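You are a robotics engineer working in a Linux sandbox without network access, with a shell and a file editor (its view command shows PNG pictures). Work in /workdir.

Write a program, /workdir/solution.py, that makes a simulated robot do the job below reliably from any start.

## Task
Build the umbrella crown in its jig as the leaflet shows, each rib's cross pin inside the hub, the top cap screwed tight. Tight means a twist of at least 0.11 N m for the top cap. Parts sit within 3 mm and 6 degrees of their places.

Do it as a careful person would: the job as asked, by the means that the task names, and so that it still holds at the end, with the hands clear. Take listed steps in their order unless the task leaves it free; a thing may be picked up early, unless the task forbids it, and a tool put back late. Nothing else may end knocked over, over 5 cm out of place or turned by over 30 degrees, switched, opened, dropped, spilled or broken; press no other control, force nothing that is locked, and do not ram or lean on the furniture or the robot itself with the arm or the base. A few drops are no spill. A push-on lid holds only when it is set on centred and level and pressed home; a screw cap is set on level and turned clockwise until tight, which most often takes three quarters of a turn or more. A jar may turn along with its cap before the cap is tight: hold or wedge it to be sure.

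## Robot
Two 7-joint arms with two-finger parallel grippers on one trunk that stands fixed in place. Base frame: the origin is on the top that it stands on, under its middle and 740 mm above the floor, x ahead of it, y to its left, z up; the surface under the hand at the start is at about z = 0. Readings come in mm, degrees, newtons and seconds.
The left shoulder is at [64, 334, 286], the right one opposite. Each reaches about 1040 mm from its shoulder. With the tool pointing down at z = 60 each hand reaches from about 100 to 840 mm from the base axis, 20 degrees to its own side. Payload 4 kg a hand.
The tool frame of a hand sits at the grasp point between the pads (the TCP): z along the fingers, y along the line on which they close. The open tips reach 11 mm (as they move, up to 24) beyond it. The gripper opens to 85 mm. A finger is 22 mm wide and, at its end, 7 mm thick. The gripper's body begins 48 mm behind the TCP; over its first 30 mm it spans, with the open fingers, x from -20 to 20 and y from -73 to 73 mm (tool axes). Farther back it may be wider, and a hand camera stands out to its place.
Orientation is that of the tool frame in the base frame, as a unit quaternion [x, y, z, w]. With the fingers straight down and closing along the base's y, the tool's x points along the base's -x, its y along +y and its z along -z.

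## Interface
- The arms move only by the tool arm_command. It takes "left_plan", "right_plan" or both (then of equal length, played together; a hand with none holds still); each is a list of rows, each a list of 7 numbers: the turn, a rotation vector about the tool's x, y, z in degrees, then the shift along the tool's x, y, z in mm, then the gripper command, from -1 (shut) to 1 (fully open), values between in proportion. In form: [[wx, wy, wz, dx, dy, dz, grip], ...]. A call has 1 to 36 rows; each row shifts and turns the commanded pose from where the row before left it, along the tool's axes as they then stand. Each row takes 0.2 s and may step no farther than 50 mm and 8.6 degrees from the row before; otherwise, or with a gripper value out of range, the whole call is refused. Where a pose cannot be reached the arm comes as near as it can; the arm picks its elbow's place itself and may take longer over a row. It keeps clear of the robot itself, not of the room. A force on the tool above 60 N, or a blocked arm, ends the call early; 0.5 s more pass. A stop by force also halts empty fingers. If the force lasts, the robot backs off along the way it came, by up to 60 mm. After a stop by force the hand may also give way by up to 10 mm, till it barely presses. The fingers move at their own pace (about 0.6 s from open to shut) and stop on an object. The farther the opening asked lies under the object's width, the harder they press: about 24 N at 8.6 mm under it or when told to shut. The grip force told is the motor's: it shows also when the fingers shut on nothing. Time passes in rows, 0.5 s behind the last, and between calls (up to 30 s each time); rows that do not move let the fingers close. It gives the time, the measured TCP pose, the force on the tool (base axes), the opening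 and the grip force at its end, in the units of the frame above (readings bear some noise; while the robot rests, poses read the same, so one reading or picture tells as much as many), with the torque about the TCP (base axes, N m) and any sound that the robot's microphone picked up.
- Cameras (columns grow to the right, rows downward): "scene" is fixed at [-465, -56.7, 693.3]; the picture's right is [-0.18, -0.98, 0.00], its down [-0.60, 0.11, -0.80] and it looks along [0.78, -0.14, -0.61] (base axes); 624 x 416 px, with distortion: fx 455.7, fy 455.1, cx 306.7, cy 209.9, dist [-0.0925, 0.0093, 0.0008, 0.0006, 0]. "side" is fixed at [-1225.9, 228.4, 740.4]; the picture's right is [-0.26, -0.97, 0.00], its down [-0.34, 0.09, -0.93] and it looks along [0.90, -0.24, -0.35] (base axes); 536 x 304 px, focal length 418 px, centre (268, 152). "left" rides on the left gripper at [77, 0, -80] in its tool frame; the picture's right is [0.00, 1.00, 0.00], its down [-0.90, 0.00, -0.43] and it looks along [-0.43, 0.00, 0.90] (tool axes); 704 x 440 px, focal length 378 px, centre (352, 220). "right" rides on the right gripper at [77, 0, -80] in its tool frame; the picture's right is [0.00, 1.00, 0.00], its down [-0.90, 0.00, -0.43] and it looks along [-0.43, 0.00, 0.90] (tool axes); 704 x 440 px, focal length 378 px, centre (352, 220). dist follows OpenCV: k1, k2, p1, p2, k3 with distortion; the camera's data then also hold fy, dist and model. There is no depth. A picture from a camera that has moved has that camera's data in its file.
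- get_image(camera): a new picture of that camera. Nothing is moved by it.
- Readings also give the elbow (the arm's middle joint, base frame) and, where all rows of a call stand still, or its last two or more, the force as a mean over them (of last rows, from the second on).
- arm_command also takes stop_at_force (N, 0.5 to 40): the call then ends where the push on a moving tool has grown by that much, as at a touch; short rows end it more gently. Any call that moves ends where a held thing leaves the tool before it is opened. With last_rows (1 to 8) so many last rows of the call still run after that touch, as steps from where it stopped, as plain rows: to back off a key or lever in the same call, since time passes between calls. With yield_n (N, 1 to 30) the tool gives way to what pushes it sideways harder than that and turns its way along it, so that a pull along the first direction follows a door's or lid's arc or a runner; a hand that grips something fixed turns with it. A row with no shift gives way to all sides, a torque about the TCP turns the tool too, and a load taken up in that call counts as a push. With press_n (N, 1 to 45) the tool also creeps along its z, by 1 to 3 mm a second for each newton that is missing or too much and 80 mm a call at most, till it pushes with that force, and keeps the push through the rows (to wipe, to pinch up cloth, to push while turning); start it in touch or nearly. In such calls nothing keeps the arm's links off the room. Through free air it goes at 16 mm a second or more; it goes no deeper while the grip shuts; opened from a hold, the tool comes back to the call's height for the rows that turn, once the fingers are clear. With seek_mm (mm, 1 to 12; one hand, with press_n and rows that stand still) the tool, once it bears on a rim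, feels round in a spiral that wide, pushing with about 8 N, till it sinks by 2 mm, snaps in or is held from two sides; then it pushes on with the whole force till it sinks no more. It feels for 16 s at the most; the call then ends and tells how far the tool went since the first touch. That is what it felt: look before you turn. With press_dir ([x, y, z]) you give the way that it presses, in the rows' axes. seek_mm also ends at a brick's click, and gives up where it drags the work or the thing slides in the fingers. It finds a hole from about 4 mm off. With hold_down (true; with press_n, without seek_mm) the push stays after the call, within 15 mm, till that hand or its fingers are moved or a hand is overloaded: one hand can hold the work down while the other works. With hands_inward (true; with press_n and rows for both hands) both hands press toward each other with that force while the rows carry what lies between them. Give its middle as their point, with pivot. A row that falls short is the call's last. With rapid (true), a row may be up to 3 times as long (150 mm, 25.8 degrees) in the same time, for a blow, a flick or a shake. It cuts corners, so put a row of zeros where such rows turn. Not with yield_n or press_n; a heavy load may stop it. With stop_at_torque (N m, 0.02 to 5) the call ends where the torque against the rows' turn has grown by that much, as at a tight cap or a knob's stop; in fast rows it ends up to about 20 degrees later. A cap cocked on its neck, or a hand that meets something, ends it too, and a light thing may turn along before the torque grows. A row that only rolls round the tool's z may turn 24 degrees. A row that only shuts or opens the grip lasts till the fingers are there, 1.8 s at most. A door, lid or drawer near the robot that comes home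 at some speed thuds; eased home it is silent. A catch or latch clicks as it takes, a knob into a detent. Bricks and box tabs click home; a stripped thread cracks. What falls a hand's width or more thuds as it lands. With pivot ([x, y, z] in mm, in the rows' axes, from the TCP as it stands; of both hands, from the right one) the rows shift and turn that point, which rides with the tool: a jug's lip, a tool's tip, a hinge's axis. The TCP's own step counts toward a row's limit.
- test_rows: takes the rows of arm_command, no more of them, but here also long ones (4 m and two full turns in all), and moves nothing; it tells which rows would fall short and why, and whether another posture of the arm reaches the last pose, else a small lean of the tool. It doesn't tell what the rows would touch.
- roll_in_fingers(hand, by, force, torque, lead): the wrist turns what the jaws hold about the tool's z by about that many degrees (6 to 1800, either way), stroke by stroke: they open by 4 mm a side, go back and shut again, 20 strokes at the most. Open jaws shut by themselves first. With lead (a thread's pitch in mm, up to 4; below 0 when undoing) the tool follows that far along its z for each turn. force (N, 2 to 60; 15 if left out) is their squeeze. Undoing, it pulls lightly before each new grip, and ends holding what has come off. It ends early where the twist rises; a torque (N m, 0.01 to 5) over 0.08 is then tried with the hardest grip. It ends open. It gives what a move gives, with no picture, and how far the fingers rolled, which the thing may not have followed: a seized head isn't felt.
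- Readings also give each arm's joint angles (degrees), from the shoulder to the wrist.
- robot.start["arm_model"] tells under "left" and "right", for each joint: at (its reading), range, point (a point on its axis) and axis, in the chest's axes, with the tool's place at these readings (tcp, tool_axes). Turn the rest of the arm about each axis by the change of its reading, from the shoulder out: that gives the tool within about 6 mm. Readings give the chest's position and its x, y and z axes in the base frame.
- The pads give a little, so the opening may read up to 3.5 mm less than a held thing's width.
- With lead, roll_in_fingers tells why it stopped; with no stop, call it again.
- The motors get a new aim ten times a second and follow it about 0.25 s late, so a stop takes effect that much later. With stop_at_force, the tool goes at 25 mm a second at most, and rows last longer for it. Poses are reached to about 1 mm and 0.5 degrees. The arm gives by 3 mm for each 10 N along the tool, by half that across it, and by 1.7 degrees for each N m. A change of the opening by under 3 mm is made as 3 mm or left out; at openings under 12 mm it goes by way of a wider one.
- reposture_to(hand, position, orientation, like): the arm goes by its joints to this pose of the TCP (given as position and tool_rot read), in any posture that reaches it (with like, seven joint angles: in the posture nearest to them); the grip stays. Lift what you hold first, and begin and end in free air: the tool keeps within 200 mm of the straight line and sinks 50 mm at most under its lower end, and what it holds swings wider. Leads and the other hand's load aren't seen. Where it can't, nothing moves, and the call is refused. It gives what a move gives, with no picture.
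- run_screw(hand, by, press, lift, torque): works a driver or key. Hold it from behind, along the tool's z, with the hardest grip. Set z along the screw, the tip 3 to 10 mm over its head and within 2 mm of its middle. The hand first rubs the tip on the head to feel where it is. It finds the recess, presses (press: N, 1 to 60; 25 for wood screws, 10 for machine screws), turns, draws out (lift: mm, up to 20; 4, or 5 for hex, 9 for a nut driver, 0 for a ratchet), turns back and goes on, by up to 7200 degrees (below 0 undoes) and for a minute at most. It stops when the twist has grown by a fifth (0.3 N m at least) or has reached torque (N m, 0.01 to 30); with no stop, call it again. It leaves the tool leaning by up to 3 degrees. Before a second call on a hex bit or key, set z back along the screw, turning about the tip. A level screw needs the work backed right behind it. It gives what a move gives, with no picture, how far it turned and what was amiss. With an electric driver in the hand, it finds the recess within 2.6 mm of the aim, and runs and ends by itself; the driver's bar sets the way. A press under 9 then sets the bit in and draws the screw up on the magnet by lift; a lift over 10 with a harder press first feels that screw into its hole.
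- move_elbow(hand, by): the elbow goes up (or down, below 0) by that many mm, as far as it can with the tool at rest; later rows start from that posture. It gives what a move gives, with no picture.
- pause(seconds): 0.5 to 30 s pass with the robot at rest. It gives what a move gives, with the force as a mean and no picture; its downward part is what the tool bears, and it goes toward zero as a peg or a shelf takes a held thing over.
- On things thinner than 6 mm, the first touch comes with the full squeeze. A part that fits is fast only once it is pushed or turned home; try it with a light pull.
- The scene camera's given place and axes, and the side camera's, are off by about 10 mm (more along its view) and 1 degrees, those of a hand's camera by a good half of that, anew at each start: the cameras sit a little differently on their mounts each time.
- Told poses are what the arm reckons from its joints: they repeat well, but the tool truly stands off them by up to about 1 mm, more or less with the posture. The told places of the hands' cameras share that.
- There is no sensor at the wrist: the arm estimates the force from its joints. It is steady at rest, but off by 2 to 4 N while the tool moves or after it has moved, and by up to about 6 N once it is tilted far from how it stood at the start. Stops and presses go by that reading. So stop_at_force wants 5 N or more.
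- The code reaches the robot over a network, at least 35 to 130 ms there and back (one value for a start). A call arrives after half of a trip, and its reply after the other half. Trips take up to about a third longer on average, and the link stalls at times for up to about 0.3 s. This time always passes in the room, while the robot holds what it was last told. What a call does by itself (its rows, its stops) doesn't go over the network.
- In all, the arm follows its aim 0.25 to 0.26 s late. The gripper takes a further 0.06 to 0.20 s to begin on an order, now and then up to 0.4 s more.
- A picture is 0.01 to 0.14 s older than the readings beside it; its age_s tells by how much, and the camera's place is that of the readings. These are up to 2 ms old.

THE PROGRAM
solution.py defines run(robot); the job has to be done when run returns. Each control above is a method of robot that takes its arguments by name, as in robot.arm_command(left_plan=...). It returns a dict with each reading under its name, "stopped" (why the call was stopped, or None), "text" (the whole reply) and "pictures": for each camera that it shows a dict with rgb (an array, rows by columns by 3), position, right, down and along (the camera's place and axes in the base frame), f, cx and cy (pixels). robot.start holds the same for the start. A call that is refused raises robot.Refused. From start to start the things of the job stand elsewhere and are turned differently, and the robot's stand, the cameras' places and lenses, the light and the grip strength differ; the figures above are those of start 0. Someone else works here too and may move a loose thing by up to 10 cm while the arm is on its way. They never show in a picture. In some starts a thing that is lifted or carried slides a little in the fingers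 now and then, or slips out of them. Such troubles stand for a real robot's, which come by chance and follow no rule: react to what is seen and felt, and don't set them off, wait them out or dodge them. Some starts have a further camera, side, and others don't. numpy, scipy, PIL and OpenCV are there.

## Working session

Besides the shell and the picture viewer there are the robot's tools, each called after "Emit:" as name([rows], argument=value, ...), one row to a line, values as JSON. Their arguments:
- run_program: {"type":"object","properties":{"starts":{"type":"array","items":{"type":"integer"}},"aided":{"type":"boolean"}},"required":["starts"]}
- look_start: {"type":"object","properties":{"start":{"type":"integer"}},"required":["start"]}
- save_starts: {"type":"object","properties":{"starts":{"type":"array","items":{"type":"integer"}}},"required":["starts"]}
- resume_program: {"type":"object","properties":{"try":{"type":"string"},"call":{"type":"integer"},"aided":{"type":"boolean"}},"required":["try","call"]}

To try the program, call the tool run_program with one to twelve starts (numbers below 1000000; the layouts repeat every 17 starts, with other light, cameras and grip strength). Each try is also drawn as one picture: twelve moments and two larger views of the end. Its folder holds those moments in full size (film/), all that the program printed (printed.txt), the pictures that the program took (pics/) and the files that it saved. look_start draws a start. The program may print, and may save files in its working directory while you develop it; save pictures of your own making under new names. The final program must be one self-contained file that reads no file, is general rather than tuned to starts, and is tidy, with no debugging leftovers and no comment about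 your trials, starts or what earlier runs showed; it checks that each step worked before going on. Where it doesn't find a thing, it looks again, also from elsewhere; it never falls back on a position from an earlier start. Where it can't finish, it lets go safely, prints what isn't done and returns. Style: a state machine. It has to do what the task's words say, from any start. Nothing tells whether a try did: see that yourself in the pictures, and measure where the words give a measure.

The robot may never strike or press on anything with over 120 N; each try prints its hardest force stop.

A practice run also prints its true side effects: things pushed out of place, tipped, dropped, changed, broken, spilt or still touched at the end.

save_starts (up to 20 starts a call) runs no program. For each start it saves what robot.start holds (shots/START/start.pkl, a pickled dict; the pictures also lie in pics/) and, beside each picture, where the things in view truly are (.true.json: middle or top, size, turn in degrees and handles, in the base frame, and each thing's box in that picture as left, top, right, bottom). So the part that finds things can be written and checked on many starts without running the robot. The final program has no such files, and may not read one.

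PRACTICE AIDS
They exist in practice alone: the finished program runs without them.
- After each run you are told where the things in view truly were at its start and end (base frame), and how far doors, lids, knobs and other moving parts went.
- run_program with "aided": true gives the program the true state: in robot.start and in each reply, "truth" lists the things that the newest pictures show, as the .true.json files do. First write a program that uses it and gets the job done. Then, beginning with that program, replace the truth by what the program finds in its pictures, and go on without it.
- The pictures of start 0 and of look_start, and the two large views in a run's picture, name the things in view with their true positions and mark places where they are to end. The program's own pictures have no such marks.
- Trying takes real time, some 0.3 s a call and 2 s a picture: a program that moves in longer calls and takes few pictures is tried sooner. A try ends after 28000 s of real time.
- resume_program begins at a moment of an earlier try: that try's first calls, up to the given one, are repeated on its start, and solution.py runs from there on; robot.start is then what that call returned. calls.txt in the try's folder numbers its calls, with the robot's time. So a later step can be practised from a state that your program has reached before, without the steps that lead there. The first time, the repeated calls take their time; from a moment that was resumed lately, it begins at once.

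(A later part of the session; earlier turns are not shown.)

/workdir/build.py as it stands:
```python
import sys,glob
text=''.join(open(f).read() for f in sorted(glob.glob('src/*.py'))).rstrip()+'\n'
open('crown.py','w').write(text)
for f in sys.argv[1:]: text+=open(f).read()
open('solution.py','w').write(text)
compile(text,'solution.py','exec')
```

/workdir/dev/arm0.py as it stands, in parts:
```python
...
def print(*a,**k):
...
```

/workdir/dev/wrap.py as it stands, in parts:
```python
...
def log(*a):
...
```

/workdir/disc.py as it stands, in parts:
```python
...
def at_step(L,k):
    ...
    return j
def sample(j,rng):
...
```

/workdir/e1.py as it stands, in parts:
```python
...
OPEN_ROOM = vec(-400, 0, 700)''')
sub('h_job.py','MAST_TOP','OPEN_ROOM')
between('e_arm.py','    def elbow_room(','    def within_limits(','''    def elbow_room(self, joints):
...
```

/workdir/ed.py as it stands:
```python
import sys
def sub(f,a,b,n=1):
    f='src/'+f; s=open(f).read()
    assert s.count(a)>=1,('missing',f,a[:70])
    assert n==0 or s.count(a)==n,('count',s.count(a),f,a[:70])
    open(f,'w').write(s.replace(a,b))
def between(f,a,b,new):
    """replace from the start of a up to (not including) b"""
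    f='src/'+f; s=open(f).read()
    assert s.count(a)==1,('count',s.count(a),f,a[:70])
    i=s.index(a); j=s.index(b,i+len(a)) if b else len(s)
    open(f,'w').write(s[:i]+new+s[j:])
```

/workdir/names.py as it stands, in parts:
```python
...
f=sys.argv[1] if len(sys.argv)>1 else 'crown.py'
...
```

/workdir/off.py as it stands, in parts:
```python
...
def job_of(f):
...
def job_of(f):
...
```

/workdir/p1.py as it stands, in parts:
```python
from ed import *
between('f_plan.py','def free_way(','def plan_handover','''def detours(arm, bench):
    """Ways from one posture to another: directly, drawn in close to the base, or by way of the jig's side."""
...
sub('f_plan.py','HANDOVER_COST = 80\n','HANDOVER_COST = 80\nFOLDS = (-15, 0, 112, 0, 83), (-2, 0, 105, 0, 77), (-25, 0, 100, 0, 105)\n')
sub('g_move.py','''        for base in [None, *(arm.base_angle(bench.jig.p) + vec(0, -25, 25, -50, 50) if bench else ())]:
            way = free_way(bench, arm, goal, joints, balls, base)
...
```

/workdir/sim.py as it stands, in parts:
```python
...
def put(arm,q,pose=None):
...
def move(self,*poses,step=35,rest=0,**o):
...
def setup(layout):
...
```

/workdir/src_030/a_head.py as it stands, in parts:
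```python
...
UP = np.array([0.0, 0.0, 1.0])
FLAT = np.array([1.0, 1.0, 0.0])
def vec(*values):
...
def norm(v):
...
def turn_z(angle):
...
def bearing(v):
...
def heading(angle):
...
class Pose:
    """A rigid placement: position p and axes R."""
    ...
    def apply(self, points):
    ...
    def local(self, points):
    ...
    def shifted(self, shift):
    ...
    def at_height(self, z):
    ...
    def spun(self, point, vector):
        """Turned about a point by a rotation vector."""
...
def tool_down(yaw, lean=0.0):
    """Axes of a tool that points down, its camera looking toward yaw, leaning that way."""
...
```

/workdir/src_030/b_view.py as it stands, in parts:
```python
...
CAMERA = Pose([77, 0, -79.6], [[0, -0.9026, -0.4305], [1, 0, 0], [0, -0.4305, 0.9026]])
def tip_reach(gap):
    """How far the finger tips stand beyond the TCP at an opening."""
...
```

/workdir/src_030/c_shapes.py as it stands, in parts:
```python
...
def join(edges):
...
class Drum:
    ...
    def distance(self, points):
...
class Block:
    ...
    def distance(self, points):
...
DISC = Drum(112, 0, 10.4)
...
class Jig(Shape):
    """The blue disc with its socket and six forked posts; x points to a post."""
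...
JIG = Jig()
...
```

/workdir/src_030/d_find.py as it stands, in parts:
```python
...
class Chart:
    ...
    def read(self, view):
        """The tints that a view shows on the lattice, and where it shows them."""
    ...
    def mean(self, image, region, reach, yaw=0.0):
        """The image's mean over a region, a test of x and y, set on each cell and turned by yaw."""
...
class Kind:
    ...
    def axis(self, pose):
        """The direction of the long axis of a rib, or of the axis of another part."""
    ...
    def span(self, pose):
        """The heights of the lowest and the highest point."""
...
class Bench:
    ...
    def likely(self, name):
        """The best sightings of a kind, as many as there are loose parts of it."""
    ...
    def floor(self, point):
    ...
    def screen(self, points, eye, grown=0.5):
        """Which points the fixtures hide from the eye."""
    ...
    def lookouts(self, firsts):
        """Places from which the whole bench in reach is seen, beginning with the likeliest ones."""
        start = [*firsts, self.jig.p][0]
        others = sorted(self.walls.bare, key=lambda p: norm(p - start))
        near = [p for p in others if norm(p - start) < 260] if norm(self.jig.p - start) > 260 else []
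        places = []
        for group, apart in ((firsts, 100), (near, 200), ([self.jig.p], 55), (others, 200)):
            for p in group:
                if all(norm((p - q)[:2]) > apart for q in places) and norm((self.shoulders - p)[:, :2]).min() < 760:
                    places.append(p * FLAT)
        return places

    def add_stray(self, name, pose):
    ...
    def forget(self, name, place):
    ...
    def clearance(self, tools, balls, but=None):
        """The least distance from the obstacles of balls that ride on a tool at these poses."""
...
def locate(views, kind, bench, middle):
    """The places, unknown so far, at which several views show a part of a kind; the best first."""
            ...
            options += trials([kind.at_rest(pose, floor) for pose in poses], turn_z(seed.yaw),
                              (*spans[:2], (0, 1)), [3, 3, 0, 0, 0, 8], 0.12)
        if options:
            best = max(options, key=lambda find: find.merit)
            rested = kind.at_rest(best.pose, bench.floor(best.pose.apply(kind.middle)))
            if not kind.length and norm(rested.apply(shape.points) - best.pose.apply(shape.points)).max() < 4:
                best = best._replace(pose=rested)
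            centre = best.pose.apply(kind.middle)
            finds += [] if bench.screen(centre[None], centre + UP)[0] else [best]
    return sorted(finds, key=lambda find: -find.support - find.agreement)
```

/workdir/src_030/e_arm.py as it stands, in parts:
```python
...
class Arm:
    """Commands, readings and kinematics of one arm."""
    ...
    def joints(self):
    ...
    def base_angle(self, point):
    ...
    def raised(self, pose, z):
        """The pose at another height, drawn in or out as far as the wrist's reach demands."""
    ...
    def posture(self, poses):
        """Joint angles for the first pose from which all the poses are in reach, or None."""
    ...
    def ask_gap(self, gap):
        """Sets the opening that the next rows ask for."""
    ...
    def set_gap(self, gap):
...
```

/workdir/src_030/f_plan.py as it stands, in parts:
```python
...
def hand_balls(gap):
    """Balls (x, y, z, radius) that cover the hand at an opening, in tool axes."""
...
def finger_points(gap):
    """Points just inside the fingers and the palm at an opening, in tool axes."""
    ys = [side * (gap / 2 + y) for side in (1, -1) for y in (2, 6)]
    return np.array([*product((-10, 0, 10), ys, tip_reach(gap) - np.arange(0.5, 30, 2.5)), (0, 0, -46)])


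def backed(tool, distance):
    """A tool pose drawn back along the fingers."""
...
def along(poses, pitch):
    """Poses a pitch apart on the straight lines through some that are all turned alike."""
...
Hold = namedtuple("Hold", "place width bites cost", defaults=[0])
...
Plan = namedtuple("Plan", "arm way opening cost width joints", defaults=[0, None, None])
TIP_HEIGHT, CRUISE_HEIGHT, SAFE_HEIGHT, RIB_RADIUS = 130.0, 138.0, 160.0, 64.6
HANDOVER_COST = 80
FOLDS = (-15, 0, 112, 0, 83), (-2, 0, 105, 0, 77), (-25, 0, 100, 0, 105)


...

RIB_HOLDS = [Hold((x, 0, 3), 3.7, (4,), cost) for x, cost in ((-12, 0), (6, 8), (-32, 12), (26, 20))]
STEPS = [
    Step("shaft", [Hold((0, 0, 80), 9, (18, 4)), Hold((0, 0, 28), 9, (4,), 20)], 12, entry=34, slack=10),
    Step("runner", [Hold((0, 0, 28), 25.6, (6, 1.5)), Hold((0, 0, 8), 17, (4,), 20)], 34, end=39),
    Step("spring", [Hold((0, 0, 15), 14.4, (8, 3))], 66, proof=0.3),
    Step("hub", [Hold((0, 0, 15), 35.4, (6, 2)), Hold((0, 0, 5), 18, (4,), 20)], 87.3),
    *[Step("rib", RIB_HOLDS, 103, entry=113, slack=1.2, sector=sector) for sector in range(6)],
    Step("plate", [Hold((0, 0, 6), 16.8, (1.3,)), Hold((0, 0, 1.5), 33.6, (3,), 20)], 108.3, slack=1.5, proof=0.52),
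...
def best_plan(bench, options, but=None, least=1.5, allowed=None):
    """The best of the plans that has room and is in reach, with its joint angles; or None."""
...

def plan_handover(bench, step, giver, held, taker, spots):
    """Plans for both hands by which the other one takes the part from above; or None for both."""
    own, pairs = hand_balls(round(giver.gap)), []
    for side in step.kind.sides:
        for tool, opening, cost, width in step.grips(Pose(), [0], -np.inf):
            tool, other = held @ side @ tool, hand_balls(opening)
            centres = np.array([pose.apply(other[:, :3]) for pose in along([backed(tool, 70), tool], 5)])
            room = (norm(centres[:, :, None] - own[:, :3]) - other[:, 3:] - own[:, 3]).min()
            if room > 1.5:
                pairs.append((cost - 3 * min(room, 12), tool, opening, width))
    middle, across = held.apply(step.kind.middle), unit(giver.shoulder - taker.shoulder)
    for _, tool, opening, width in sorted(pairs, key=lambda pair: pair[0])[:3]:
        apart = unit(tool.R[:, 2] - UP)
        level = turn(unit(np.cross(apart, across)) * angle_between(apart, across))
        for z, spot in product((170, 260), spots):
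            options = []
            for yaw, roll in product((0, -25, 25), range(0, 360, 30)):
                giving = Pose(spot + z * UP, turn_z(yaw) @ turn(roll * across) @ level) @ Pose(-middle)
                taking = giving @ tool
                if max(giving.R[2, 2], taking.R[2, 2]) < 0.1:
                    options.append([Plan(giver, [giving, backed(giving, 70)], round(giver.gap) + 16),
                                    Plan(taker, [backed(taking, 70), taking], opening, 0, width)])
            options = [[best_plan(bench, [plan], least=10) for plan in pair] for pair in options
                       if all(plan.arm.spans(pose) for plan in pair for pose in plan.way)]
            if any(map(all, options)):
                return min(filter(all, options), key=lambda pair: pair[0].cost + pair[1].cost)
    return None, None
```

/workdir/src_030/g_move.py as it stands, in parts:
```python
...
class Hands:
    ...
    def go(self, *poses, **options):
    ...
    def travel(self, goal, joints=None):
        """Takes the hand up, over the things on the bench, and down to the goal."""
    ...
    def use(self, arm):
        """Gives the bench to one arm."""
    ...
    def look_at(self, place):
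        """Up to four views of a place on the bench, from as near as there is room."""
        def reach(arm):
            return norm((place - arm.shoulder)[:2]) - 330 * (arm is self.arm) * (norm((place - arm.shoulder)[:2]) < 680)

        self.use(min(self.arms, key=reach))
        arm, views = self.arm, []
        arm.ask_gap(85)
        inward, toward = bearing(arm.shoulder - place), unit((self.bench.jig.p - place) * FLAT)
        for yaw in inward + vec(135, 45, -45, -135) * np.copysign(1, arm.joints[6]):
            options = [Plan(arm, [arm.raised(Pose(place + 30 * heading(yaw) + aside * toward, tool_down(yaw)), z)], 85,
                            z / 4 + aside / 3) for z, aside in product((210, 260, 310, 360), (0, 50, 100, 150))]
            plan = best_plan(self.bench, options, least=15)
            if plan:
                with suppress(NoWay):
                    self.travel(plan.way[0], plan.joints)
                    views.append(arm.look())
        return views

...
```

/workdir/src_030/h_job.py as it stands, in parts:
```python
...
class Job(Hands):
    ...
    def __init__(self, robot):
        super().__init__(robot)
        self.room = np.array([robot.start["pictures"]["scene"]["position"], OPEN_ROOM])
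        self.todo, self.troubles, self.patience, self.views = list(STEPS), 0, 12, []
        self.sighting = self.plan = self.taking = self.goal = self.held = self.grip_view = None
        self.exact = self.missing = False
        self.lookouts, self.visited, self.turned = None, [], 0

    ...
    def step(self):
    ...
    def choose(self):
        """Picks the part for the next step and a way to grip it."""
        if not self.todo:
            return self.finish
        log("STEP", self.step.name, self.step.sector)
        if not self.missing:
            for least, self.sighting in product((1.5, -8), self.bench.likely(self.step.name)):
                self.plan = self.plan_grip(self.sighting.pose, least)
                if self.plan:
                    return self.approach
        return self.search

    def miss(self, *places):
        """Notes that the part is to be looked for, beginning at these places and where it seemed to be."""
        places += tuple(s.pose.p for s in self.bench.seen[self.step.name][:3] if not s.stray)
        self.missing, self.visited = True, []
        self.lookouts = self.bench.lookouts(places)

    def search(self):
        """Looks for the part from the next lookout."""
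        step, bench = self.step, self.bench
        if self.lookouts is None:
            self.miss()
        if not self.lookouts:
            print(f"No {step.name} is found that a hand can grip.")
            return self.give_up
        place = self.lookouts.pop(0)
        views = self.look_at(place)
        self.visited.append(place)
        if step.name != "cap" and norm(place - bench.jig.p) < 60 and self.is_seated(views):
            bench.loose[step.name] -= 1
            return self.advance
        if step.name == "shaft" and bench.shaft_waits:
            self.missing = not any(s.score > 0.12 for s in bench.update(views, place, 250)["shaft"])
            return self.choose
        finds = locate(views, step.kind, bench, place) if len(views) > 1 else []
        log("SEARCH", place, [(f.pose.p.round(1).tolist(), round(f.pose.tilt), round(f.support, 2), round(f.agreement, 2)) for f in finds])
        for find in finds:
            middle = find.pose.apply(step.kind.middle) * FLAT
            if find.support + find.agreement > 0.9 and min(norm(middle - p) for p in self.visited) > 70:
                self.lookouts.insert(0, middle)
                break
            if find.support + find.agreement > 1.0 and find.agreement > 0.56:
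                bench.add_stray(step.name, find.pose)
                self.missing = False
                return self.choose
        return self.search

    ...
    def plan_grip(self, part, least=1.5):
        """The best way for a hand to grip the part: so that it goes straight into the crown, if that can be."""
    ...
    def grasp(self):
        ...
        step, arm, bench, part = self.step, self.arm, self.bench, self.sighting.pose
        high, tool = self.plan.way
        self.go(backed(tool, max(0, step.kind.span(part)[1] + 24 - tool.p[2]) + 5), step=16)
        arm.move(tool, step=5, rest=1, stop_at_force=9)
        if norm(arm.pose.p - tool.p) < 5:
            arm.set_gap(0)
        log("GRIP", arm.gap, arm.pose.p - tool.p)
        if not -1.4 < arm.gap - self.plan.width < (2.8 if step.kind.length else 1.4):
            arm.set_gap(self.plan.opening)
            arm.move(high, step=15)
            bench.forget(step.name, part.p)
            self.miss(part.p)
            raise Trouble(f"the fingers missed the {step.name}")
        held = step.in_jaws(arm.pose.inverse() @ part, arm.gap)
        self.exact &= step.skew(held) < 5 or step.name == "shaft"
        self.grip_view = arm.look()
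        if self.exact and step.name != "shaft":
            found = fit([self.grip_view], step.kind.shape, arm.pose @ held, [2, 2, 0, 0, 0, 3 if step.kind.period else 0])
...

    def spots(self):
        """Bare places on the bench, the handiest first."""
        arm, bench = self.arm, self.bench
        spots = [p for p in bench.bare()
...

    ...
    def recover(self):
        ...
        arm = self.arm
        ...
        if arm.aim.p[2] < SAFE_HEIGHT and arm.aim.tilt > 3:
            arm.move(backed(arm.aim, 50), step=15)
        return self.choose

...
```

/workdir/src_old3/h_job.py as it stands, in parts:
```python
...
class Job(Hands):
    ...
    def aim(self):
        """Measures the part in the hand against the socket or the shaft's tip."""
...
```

View /workdir/v/f.png

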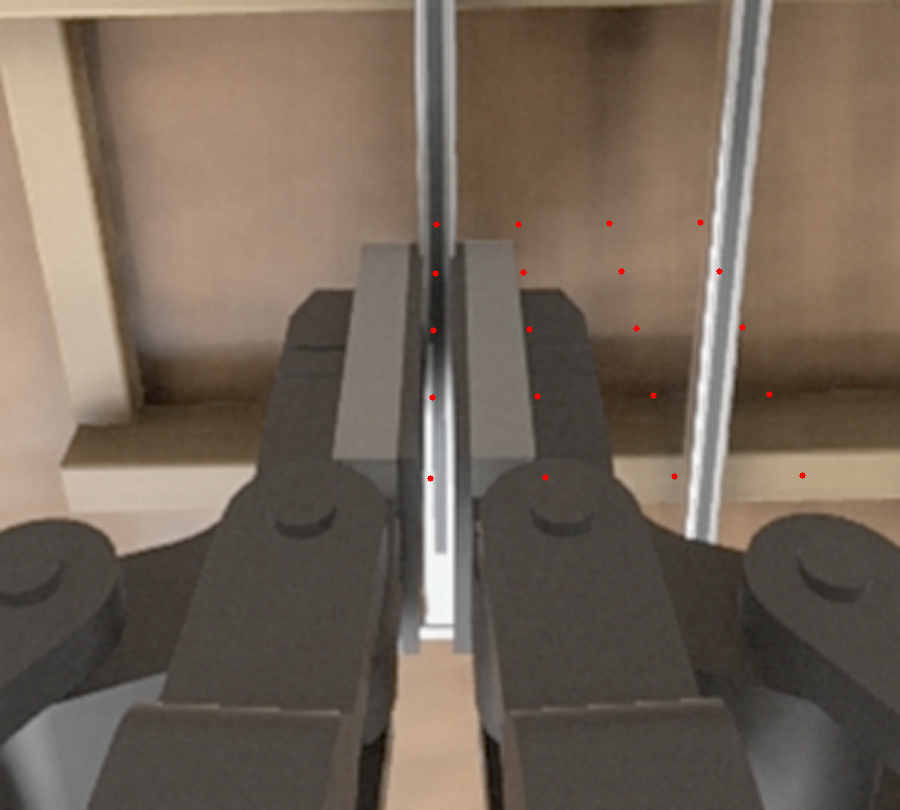

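```bash
cd /workdir && cat > p2.py <<'EOF'
from ed import *
sub('f_plan.py','def plan_handover(','''def plan_rake(bench, arms, kind, part):
    """A way to bear on a part with the shut fingers' edge and draw it out between the posts; or None."""
    middle, options = part.apply(kind.middle), []
    for offset, yaw in product((-48, -24, 0, 24, 48) if kind.length else (0,), range(0, 360, 10)):
        out = heading(yaw)
        spot = (middle + offset * kind.axis(part) + 5 * out * (not kind.length)) * FLAT
        gone = (spot - bench.jig.p) @ out
        pull = np.sqrt(max(0, RAKE_RADIUS ** 2 - norm(spot - bench.jig.p) ** 2 + gone ** 2)) - gone
        if gone < 0 or pull < 18:
            continue
        for lean in RAKE_LEANS:
            R = tool_down(yaw + 180 * (lean > 0), lean)
            edge = spot + (kind.span(part)[1] + offset * kind.axis(part)[2] - 3 * bool(kind.length and kind.span(part)[1] > 25)) * UP
            touch = Pose(edge - R @ vec(np.copysign(11, lean), 0, tip_reach(0)), R)
            end = touch.shifted(pull * out)
            way = [backed(end.shifted(8 * UP), 130), end.shifted(8 * UP), touch.shifted(8 * UP), touch, end]
            if bench.clearance([touch], hand_balls(0), part.p) > 0:
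                options += [Plan(arm, way, 0, abs(lean) / 8 - abs(offset) / 8 - gone / 10) for arm in arms]
    return best_plan(bench, options, part.p, 0)


def plan_handover(''')
sub('f_plan.py','HANDOVER_COST = 80\n','HANDOVER_COST = 80\nRAKE_RADIUS, RAKE_LEANS = 104.0, (10, 25, 40, -10, -25, -40, -50, -58, -65)\n')
EOF
python3 p2.py; python3 build.py dev/wrap.py; cat > disc2.py <<'EOF'
from disc import *
def drag(kind,pose,plan):
    lean=plan.way[3].tilt*np.sign(-plan.way[3].R[2,0])
    c=plan.way[3].apply(vec(np.copysign(11,lean),0,tip_reach(0)))*FLAT; d=plan.way[4].p-plan.way[3].p
    if not kind.length: return pose.shifted(d)
    for i in range(20):
        m=pose.apply(kind.middle)*FLAT; r=c-m; step=d/20
        w=np.cross(r,step)[2]/(r@r+33**2)
        pose=pose.spun(c,np.degrees(w)*UP).shifted(step); c=c+step
    return pose
for k in map(int,sys.argv[1].split(',')):
    rng=np.random.default_rng(k); out=[]; t=time.time()
    for i in range(int(sys.argv[2])):
        j=at_step((13,5,14,0,11)[i%5],k); j.bench.shaft_waits=False; pose=sample(j,rng); tag=''
        r=norm((pose.apply(j.step.kind.middle)-j.bench.jig.p)[:2])
        for n in range(4):
            j.bench.seen[j.step.name]=[s for s in j.bench.seen[j.step.name] if not s.stray]; j.bench.add_stray(j.step.name,pose)
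            if j.plan_grip(pose): tag+='+'; break
            plan=plan_rake(j.bench,j.arms,j.step.kind,pose)
            if plan and n<3: tag+='r'; pose=drag(j.step.kind,pose,plan); continue
            tag+='t' if j.plan_grip(pose,-3) else '-'; break
        out.append((round(r),tag))
    print(k,STEPS[k].name,sum(t[-1]!='-' for _,t in out),'/',len(out),round(time.time()-t),'s',' '.join(f'{r}{t}' for r,t in sorted(out)),flush=True)
EOF
export OMP_NUM_THREADS=1 OPENBLAS_NUM_THREADS=1; (timeout 570 python3 disc2.py 4,7,9,0 20 > v/dA.txt 2>&1 &) ; timeout 570 python3 disc2.py 10,11,12 20 2>&1 | tail -30; cat v/dA.txt
```

```text
10 plate 8 / 20 271 s 37- 39- 39- 42- 44- 48- 48- 52- 53r+ 57- 62- 65r+ 65r+ 66- 66- 83+ 91t 92+ 97t 98+
11 washer 11 / 20 178 s 36- 38- 38- 40r+ 44- 49- 50r+ 51- 56r+ 61r+ 68- 68t 77- 77r+ 84- 85+ 89+ 90+ 95t 96t
4 rib 11 / 20 100 s 25- 30- 31- 55+ 59+ 60rr+ 61- 66+ 70+ 71+ 71- 78r- 83r- 84+ 89r+ 91rrt 93+ 94- 94rr- 97+
7 rib 12 / 20 155 s 24- 39r+ 42r+ 44r+ 50- 58rrr- 60+ 64r- 66r+ 68- 71rrr- 72r+ 78+ 79+ 80r- 82r- 90rrr+ 93r+ 98+ 98r+
9 rib 10 / 20 151 s 36r+ 44- 46rr+ 49- 52r+ 53rr+ 58rr+ 61r+ 69r- 71r- 75- 75rt 77r- 80r- 81r- 86+ 88+ 88rt 89- 93-
0 shaft 16 / 20 49 s 26+ 32+ 42+ 49+ 55+ 58rt 60rr+ 64+ 64+ 64rr+ 66+ 70- 77+ 77rr- 78r- 87+ 90rt 93+ 96r- 98t
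```

```bash
cd /workdir && cat > disc3.py <<'EOF'
from disc import *
TIP=np.array([[x,y,24.3] for x in(-11,11) for y in(-7,7)]+[[x,y,20.3] for x in(-7,7) for y in(-14,14)],float)
for k in map(int,sys.argv[1].split(',')):
    rng=np.random.default_rng(k); t=time.time(); res=[]
    for i in range(int(sys.argv[2])):
        j=at_step((13,5,14,0,11)[i%5],k); j.bench.shaft_waits=False; part=sample(j,rng); kind=j.step.kind; b=j.bench
        b.add_stray(j.step.name,part); mid=part.apply(kind.middle); r=norm((mid-b.jig.p)[:2]); row=[]
        near=[(b.jig,JIG),(b.jig,DISC)]+b.built
        def clear(tools):
            balls=hand_balls(0); c=np.concatenate([t.apply(balls[:,:3]) for t in tools]); rr=np.tile(balls[:,3],len(tools))
            return min((s.distance(p.local(c))-rr).min() for p,s in near)
        for roll in (0,90,45):
            opts=[]; n=[0,0]
            for off,yaw,lean in product((-48,-24,0,24,48) if kind.length else (0,),range(0,360,10),(10,25,38,50,60)):
              for rl in {0:(0,180),90:(90,270),45:(45,135,225,315)}[roll]:
                R=tool_down(yaw,lean)@turn_z(rl); low=TIP[np.argsort((TIP@R.T)[:,2])[:1 if roll==45 else 2]].mean(0)
                spot=(mid+off*kind.axis(part))*FLAT+kind.span(part)[1]*UP
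                if lean>20 and (spot-b.jig.p)@heading(yaw)>0: continue
                touch=Pose(spot-R@low,R)
                if clear([touch])<0: continue
                way=[backed(touch,120),touch]
                if clear(along(way,12))<0: continue
                n[0]+=1
                if b.clearance(along(way,12),hand_balls(0),part.p)>0: n[1]+=1; opts+=[Plan(a,way,0,lean/10) for a in j.arms]
            p=best_plan(b,opts,part.p,0)
            row.append('+' if p else 'k' if n[1] else 'e' if n[0] else '-')
        res.append((round(r),''.join(row)))
    print(k,STEPS[k].name,[sum(t[m]=='+' for _,t in res) for m in range(3)],sum('+' in t for _,t in res),round(time.time()-t),'s',' '.join(f'{r}{t}' for r,t in sorted(res)),flush=True)
EOF
export OMP_NUM_THREADS=1 OPENBLAS_NUM_THREADS=1; (timeout 570 python3 disc3.py 9,4 20 > v/dA.txt 2>&1 &) ; timeout 570 python3 disc3.py 10,11,7 20 2>&1 | tail -30; cat v/dA.txt
```

```text
10 plate [8, 12, 13] 13 41 s 37-e- 39-++ 39--- 42-kk 44-++ 48-e- 48k++ 52-++ 53+++ 57-ke 62-ee 65+++ 65+++ 66-kk 66ee+ 83+++ 91+++ 92+++ 97+++ 98+++
11 washer [8, 13, 12] 13 35 s 36-+- 38-e- 38-k- 40-k- 44-e- 49eke 50k++ 51eee 56-++ 61+++ 68+++ 68eee 77+++ 77-++ 84k++ 85+++ 89+++ 90+++ 95+++ 96+++
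7 rib [19, 20, 20] 20 227 s 24-++ 39+++ 42+++ 44+++ 50+++ 58+++ 60+++ 64+++ 66+++ 68+++ 71+++ 72+++ 78+++ 79+++ 80+++ 82+++ 90+++ 93+++ 98+++ 98+++
9 rib [20, 20, 20] 20 221 s 36+++ 44+++ 46+++ 49+++ 52+++ 53+++ 58+++ 61+++ 69+++ 71+++ 75+++ 75+++ 77+++ 80+++ 81+++ 86+++ 88+++ 88+++ 89+++ 93+++
```

```bash
cd /workdir && cat > p3.py <<'EOF'
from ed import *
between('f_plan.py','def plan_rake(','def plan_handover(','''def dragged(kind, part, spot, shift):
    """Where a part ends that is drawn along by one spot of it."""
    lever = (spot - part.apply(kind.middle)) * FLAT
    return part.spun(spot, np.degrees(np.cross(lever, shift)) / (lever @ lever + 33 ** 2)).shifted(shift)


def way_out(jig, kind, part):
    """How far a part has come along the middle of a gap between the jig's posts."""
    points = jig.local(part.apply(kind.middle) + np.outer([0, -1, 1], kind.length * kind.axis(part)))
    gaps = [points @ heading(yaw) - 0.7 * abs(points @ heading(yaw + 90)) for yaw in range(30, 360, 60)]
    return max(middle + max(ends) for middle, *ends in gaps) / 2


def plan_rake(bench, arms, step, part):
    """A way to bear on a part with the shut fingers' tips and draw it out toward the jig's edge; or None."""
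    kind, options, balls = step.kind, [], hand_balls(0)
    for offset in (-48, -24, 0, 24, 48) if kind.length else (0,):
        spot = part.apply(kind.middle) + offset * kind.axis(part)
        spot[2] += 3 if kind.length else kind.span(part)[1] - spot[2]
        touches = []
        for yaw, lean, roll in product(range(0, 360, 10), (10, 25, 38, 50, 60), range(0, 360, 180 if kind.length else 90)):
            R = tool_down(yaw, lean) @ turn_z(roll)
            corners = FINGER_CORNERS @ R.T
            touch = Pose(spot - corners[np.argsort(corners[:, 2])[:2]].mean(0), R)
            if (lean < 20 or (spot - bench.jig.p) @ heading(yaw) < 0) and bench.clearance([touch], balls, part.p) > 0:
                touches.append(touch)
        for yaw, length in product(range(0, 360, 20), (18, 36, 60)):
            shift = length * heading(yaw)
            places = [dragged(kind, part, spot, share * shift) for share in (0.3, 0.6, 1)]
            gain = way_out(bench.jig, kind, places[-1]) - way_out(bench.jig, kind, part)
            if (gain > 6 and norm((places[-1].apply(kind.middle) - bench.jig.p)[:2]) < Jig.RADIUS - 6
                    and bench.clearance(places, step.balls(Pose()) * [1, 1, 1, 0], part.p) > -1):
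                options += [Plan(arm, [backed(touch, 120), touch.shifted(7 * UP), touch, touch.shifted(shift),
                                       backed(touch.shifted(shift + 7 * UP), 120)], 0, touch.tilt / 6 - gain)
                            for touch in touches for arm in arms]
    return best_plan(bench, options, part.p, 0)


''')
sub('f_plan.py','RAKE_RADIUS, RAKE_LEANS = 104.0, (10, 25, 40, -10, -25, -40, -50, -58, -65)\n','FINGER_CORNERS = np.array([*product((-11, 11), (-7, 7), [24.3]), *product((-7, 7), (-14, 14), [20.3])])\n')
sub('f_plan.py','RIB_HOLDS = [Hold((x, 0, 3), 3.7, (4,), cost) for x, cost in ((-12, 0), (6, 8), (-32, 12), (26, 20))]','RIB_HOLDS = [Hold((x, 0, 3), 3.7, (4,), cost) for x, cost in ((-12, 0), (6, 8), (-32, 12), (26, 20), (-41, 30))]\nRIB_HOLDS += [Hold((50, 0, 3), 5.6, (4,), 35)]')
EOF
python3 p3.py; python3 build.py dev/wrap.py; python3 - <<'EOF'
s=open('/workdir/disc2.py').read()
a=s.index('    lean=plan'); b=s.index('    if not kind.length')
s=s[:a]+"    c=plan.way[2].apply(FINGER_CORNERS); c=c[np.argsort(c[:,2])[:2]].mean(0)*FLAT; d=plan.way[3].p-plan.way[2].p\n"+s[b:]
s=s.replace('plan_rake(j.bench,j.arms,j.step.kind,pose)','plan_rake(j.bench,j.arms,j.step,pose)').replace('range(4)','range(6)').replace('n<3','n<5')
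s=s.replace("        out.append((round(r),tag))\n","        out.append((round(r),tag)); print(k,out[-1],round(time.time()-t),file=sys.stderr,flush=True)\n")
open('/workdir/disc2.py','w').write(s)
EOF
export OMP_NUM_THREADS=1 OPENBLAS_NUM_THREADS=1; (timeout 1500 python3 disc2.py 4,7,9,0 20 > v/dA.txt 2>v/dA.err &) ; (timeout 1500 python3 disc2.py 10,11,12 20 > v/dB.txt 2>v/dB.err &); sleep 420; cat v/dA.txt v/dB.txt; tail -qn3 v/d[AB].err
```

```text
4 rib 18 / 20 177 s 25r+ 30r+ 31- 55+ 59+ 60r+ 61r+ 66+ 70+ 71+ 71rrt 78r+ 83r+ 84+ 89+ 91r+ 93+ 94r- 94rrt 97+
7 rib 17 / 20 209 s 24- 39r+ 42rr+ 44r+ 50r+ 58r+ 60+ 64rr+ 66r+ 68+ 71r+ 72r+ 78+ 79+ 80r- 82r- 90r+ 93r+ 98+ 98+
++ 71+++ 71+++ 78+++ 83+++ 84+++ 89+++ 91+++ 93+++ 94+++ 94+++ 97+++
10 plate 12 / 20 302 s 37- 39- 39r+ 42- 44r+ 48- 48r+ 52r+ 53r+ 57- 62- 65r+ 65r+ 66- 66- 83+ 91r+ 92+ 97rt 98+
9 (53, 'r+') 9
9 (69, 'r+') 19
9 (36, 'r+') 29
11 (44, '-') 103
11 (90, '+') 107
11 (85, '+') 111
```

```bash
cd /workdir && cat > p4.py <<'EOF'
from ed import *
sub('f_plan.py','''    """Points just inside the fingers and the palm at an opening, in tool axes."""''','''    """Points of the fingers and the palm at an opening, in tool axes."""''')
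sub('f_plan.py','product((-10, 0, 10), ys,','product((-12, 0, 12), ys,')
between('g_move.py','        inward, toward = bearing(arm.shoulder - place)','            plan = best_plan(self.bench, options, least=15)','''        for yaw in bearing(arm.shoulder - place) + vec(135, 45, -45, -135) * np.copysign(1, arm.joints[6]):
            options = []
            for z, aside, way in product((210, 260, 310, 360), (0, 50, 100, 150), range(0, 360, 45)):
                tool = arm.raised(Pose(place + 30 * heading(yaw) + aside * heading(way), tool_down(yaw)), z)
                right, down, ahead = (tool @ CAMERA).local(place)
                if (abs(right / ahead) < 0.6 and -0.45 < down / ahead < 0.2 and (aside or not way)
                        and not self.bench.screen(place[None] + 40 * UP, tool.apply(CAMERA.p))[0]):
                    options.append(Plan(arm, [tool], 85, z / 4 + aside / 3))
''')
sub('d_find.py','''        near = [p for p in others if norm(p - start) < 260] if norm(self.jig.p - start) > 260 else []
''','''        near = [p for p in others if norm(p - start) < 260] if norm(self.jig.p - start) > 260 else []
        others = [p for p in others if norm(p - self.jig.p) < 540]
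''')
sub('d_find.py','''            finds += [] if bench.screen(centre[None], centre + UP)[0] else [best]
''','''            hovers = centre[2] > 70 and norm((centre - bench.jig.p)[:2]) > 140
            finds += [] if hovers or bench.screen(centre[None], centre + UP)[0] else [best]
''')
sub('h_job.py','self.lookouts, self.visited, self.turned = None, [], 0','self.lookouts, self.visited, self.finds, self.turned = None, [], [], 0')
sub('h_job.py','self.missing, self.visited = True, []','self.missing, self.visited, self.finds = True, [], []')
sub('h_job.py','''        finds = locate(views, step.kind, bench, place) if len(views) > 1 else []
''','''        if len(views) > 1:
            self.finds = locate(views, step.kind, bench, place)
''')
sub('h_job.py','round(f.agreement, 2)) for f in finds])\n        for find in finds:','round(f.agreement, 2)) for f in self.finds], len(views))\n        for find in self.finds:')
sub('h_job.py','''            arm.set_gap(self.plan.opening)
            arm.move(high, step=15)''','''            arm.set_gap(max(self.plan.opening, arm.gap + 10))
            arm.move(high, step=15)''')
between('h_job.py','''        if not self.missing:
            for least''','    def miss(','''        if self.missing:
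            return self.search
        step, bench = self.step, self.bench
        for self.sighting in bench.likely(step.name):
            part = self.sighting.pose
            if bench.floor(part.apply(step.kind.middle)) and step.kind.span(part)[1] < 50:
                self.plan = self.plan_grip(part) or (self.troubles % 2 and self.plan_grip(part, -1))
                if self.plan:
                    return self.approach
                self.plan = plan_rake(bench, self.arms, step, part)
                if self.plan:
                    return self.rake
        for least, self.sighting in product((1.5, -8), bench.likely(step.name)):
            self.plan = self.plan_grip(self.sighting.pose, least)
            if self.plan:
                return self.approach
        return self.search

''')
sub('h_job.py','''    def spots(self):''','''    def rake(self):
        """Draws a part that lies where no hand can grip it toward the jig's edge, under the fingers' tips."""
        arm, (high, above, touch, end, away) = self.plan.arm, self.plan.way
        log("RAKE", arm.hand, touch.p, end.p - touch.p, round(touch.tilt), self.plan.joints.round(), self.plan.cost)
        self.use(arm)
        arm.ask_gap(0)
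        self.travel(high, self.plan.joints)
        self.troubles += 1
        self.bench.forget(self.step.name, self.sighting.pose.p)
        self.miss(self.sighting.pose.apply(self.step.kind.middle) + end.p - touch.p)
        if not arm.move(above, step=5, stop_at_force=9):
            arm.move(touch.shifted(-7 * UP), step=2, stop_at_force=6)
            log("TOUCH", arm.pose.p - touch.p, arm.read("ft_force"))
            down = (arm.pose.p[2] - 3 - touch.p[2]) * UP
            arm.move(touch.shifted(down), rest=1)
            arm.move(end.shifted(down), step=4, stop_at_force=15)
            log("DRAGGED", arm.pose.p - end.p, arm.read("ft_force"))
            arm.move(arm.aim.at_height(above.p[2]), step=5)
        self.go(backed(arm.aim, 120), step=15)
        return self.search

    def spots(self):''')
sub('h_job.py','arm, (high, above, touch, end, away) = self.plan.arm, self.plan.way','arm, (high, above, touch, end, _) = self.plan.arm, self.plan.way')
sub('h_job.py','arm.move(backed(arm.aim, 50), step=15)','arm.move(backed(arm.aim, 110 if self.bench.floor(arm.aim.p) else 50), step=15)')
EOF
python3 p4.py; python3 build.py dev/wrap.py; python3 names.py | tail -3; cat v/dA.txt v/dB.txt | grep -v "^++"; cat > t11.py <<'EOF'
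from sim import *
j=job_of('runs/030_start370/s0203_choose.pkl'); j.finds=[]
for a in j.arms: a.job=j; put(a,vec(a.base_angle(a.home),-2,0,22,0,113,0) if a.parked else a.posture([a.aim]))
t=time.time(); print(j.choose().__name__,time.time()-t,[(p.p,round(p.tilt)) for p in j.plan.way],j.plan.joints,j.troubles)
j=setup(7); j.bench.seen['runner']=[]
for p in ([46.75,453.85,0],[-9.9,395,0],[280,105,0],[-179,-85,0],[800,-285,0],[128,204,0]):
    P=[]; Arm.look=lambda self:P.append(self.aim.p.round())
    t=time.time(); j.look_at(vec(*p)); print(p,j.arm.hand,P,round(time.time()-t,1))
print(len(j.bench.lookouts([])))
EOF
python3 t11.py
```

```text
stored, never read []
unknown attrs ['__dict__', '_replace', 'cost', 'opening', 'way']
long lines [884, 1589, 1995, 2140, 2143]
4 rib 18 / 20 177 s 25r+ 30r+ 31- 55+ 59+ 60r+ 61r+ 66+ 70+ 71+ 71rrt 78r+ 83r+ 84+ 89+ 91r+ 93+ 94r- 94rrt 97+
7 rib 17 / 20 209 s 24- 39r+ 42rr+ 44r+ 50r+ 58r+ 60+ 64rr+ 66r+ 68+ 71r+ 72r+ 78+ 79+ 80r- 82r- 90r+ 93r+ 98+ 98+
9 rib 18 / 20 138 s 36r+ 44rr+ 46r+ 49r+ 52r+ 53r+ 58r+ 61+ 69r+ 71+ 75+ 75r+ 77r+ 80r- 81r- 86+ 88+ 88+ 89r+ 93r+
10 plate 12 / 20 302 s 37- 39- 39r+ 42- 44r+ 48- 48r+ 52r+ 53r+ 57- 62- 65r+ 65r+ 66- 66- 83+ 91r+ 92+ 97rt 98+
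11 washer 14 / 20 194 s 36- 38- 38rr+ 40r+ 44- 49- 50r+ 51- 56r+ 61r+ 68- 68r+ 77r+ 77rr+ 84rt 85+ 89+ 90+ 95r+ 96t
approach 4.312102794647217 [(array([299.33,  37.64, 184.  ]), 4), (array([294.32,  46.55,  37.75]), 4)] [ 51.02  20.39   0.   106.22   0.79  57.33   9.2 ] 1
[46.75, 453.85, 0] left [array([ 59., 508., 210.]), array([ 28., 481., 210.]), array([ 70., 485., 210.]), array([ 30., 513., 210.])] 0.4
[-9.9, 395, 0] left [array([-40., 494., 210.]), array([-109.,  365.,  210.]), array([-80., 396., 210.]), array([-111.,  425.,  210.])] 0.6
[280, 105, 0] left [array([310., 105., 210.]), array([280., 135., 210.]), array([250., 105., 210.]), array([280.,  75., 210.])] 0.4
[-179, -85, 0] left [array([-242.,  -43.,  210.]), array([-250.,  -77.,  210.]), array([-237.,  -56.,  210.]), array([-243.,  -57.,  210.])] 4.2
[800, -285, 0] right [] 4.0
[128, 204, 0] left [array([121., 160., 210.]), array([187., 233., 210.]), array([149., 213., 210.]), array([169., 175., 210.])] 0.7
18
```

```bash
cd /workdir && ls && wc -l src/*.py && cat dev/wrap.py && cat mkres.py
```

```text
an1.py
build.py
cam.py
cover.py
crown.py
dev
disc.py
disc2.py
disc3.py
e1.py
ed.py
fitjig.py
lay.py
lg.sh
loc.py
meas.py
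mkres.py
mont.py
mv.py
names.py
off.py
ortho.py
p1.py
p2.py
p3.py
p4.py
pics
runs
shots
sim.py
slips.py
solution.py
src
src_026
src_027
src_030
src_old3
start0
t1.py
t10.py
t11.py
t12.py
t2.py
t3.py
t4.py
t5.py
t6.py
t7.py
t8.py
t9.py
tools.py
tr.sh
v
   118 src/a_head.py
   244 src/b_view.py
   270 src/c_shapes.py
   500 src/d_find.py
   216 src/e_arm.py
   287 src/f_plan.py
   113 src/g_move.py
   573 src/h_job.py
  2321 total


# ---- development wrapper
import builtins, pickle, os, base64, zlib, copyreg, io
np.set_printoptions(precision=2, suppress=True, linewidth=200, legacy="1.25")
_log = open("log.txt", "w")
_calls = [0]
class _P(pickle.Pickler):
    def persistent_id(self, o):
        if isinstance(o, _Robot): return "robot"
        if isinstance(o, dict) and "text" in o and "stopped" in o: return "reply"
        if isinstance(o, Step): return ("step", STEPS.index(o))
        if isinstance(o, (Shape, Drum, Block)):
            for k, v in globals().items():
                if v is o: return ("global", k)
        if isinstance(o, type) and o.__name__ in globals() and globals()[o.__name__] is o: return ("global", o.__name__)
        return None
class _U(pickle.Unpickler):
    def persistent_load(self, k):
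        return self.robot if k == "robot" else self.robot.start if k == "reply" else STEPS[k[1]] if k[0] == "step" else globals()[k[1]]
def log(*a):
    if a[0] == "STATE":
        try:
            with open(f"s{_calls[0]:04d}_{a[1].__name__}.pkl", "wb") as f: _P(f).dump(a[2])
        except Exception as e: builtins.print("PICKLE", e, file=_log)
        a = ("   >", a[1].__name__, "call", _calls[0])
    if a[0] == "TROUBLE" and not isinstance(a[1], Trouble):
        import traceback; a = ("TROUBLE BUG", traceback.format_exc()); builtins.print("BUG", repr(a[1][-150:]))
    builtins.print(*a, file=_log); _log.flush()
class _Robot:
    def __init__(self, r): self.r, self.start, self.Refused = r, r.start, r.Refused
    def __getattr__(self, n):
        f = getattr(self.r, n)
        def call(**k):
            _calls[0] += 1
            return f(**k)
        return call
_n = [0]
_look = Arm.look
def _saving_look(self):
    v = _look(self)
    pickle.dump(dict(pic=dict(rgb=v.rgb.astype(np.uint8), f=v.focal, cx=v.centre[0], cy=v.centre[1], **dict(zip(('right','down','along'), (v.tool @ CAMERA).R.T))),
                     hand=self.hand, gap=self.gap, mount=self.mount, tool=(self.pose.p, self.pose.R), truth=self.reply.get("truth")), open(f"v{_n[0]:03d}.pkl", "wb"))
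    log(f"   [v{_n[0]:03d}] {self.hand} {v.tool.p}"); _n[0] += 1
    return v
Arm.look = _saving_look
_note = Arm.note
def _noting(self, reply, aim):
    s = _note(self, reply, aim)
    extra = [l for l in reply["text"].split("\n") if not l.startswith(("left", "right", "chest", "time", "stopped", "truth"))]
    log(f"   . {self.hand[0]} t{reply.get('time')} aim {aim.p} y{wrap(aim.yaw+180):.0f} t{aim.tilt:.0f} err {self.pose.p - aim.p} F{self.read('ft_force')} g{self.gap} q{self.joints.round().astype(int)}", (s or "")[:110], " | ".join(extra)[:300])
    return s
Arm.note = _noting
_swing = Arm.swing_to
def _swinging(self, pose, joints):
    try: r = _swing(self, pose, joints)
    except NoWay as e:
        log("   SWING REFUSED", self.joints.round(), pose.p, joints.round(), str(e)[:300]); raise
    if r: log("   SWING FAILED", pose.p, joints.round(), r[:300])
    return r
Arm.swing_to = _swinging
_run = run
def _load(robot, blob):
    u = _U(io.BytesIO(zlib.decompress(base64.b64decode(blob)))); u.robot = robot
    j = u.load()
    if j.bench is not None and not hasattr(j.bench, "shoulders"):
        j.bench.shoulders = np.array([a.shoulder for a in j.arms]); w = j.bench.walls
        w.sides = w.sides[w.sides[:, :2] @ OPEN_ROOM[:2] + w.sides[:, 2] < 0]
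    return j
def _loop(job, state):
    while state:
        log("STATE", state, job)
        job.patience -= 1
        try: state = state() if job.patience else job.give_up()
        except (Trouble, job.arm.robot.Refused, ValueError) as trouble:
            log("TROUBLE", trouble); state = job.recover if job.patience > 0 else None
def run(robot):
    try:
        robot = _Robot(robot)
        if "_BLOB" in globals():
            _calls[0] = _CALL
            job = _load(robot, _BLOB)
            if "experiment" in globals(): experiment(job, robot)
            else: _loop(job, getattr(job, _STATE))
        else: _run(robot)
    except Exception:
        import traceback; log(traceback.format_exc()); builtins.print("EXC", traceback.format_exc()[-200:])
"""mkres.py RUN STATEFILE [experiment.py]: builds solution.py that resumes from a saved state"""
import sys,os,base64,zlib,subprocess
f=sys.argv[1]; call,state=os.path.basename(f)[1:-4].split('_',1)
open('v/blob.py','w').write(f'\n_CALL={int(call)}\n_STATE="{state}"\n_BLOB="{base64.b64encode(zlib.compress(open(f,"rb").read())).decode()}"\n')
subprocess.run(['python3','build.py','dev/wrap.py','v/blob.py']+sys.argv[2:]); print(os.path.dirname(f),int(call))
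```

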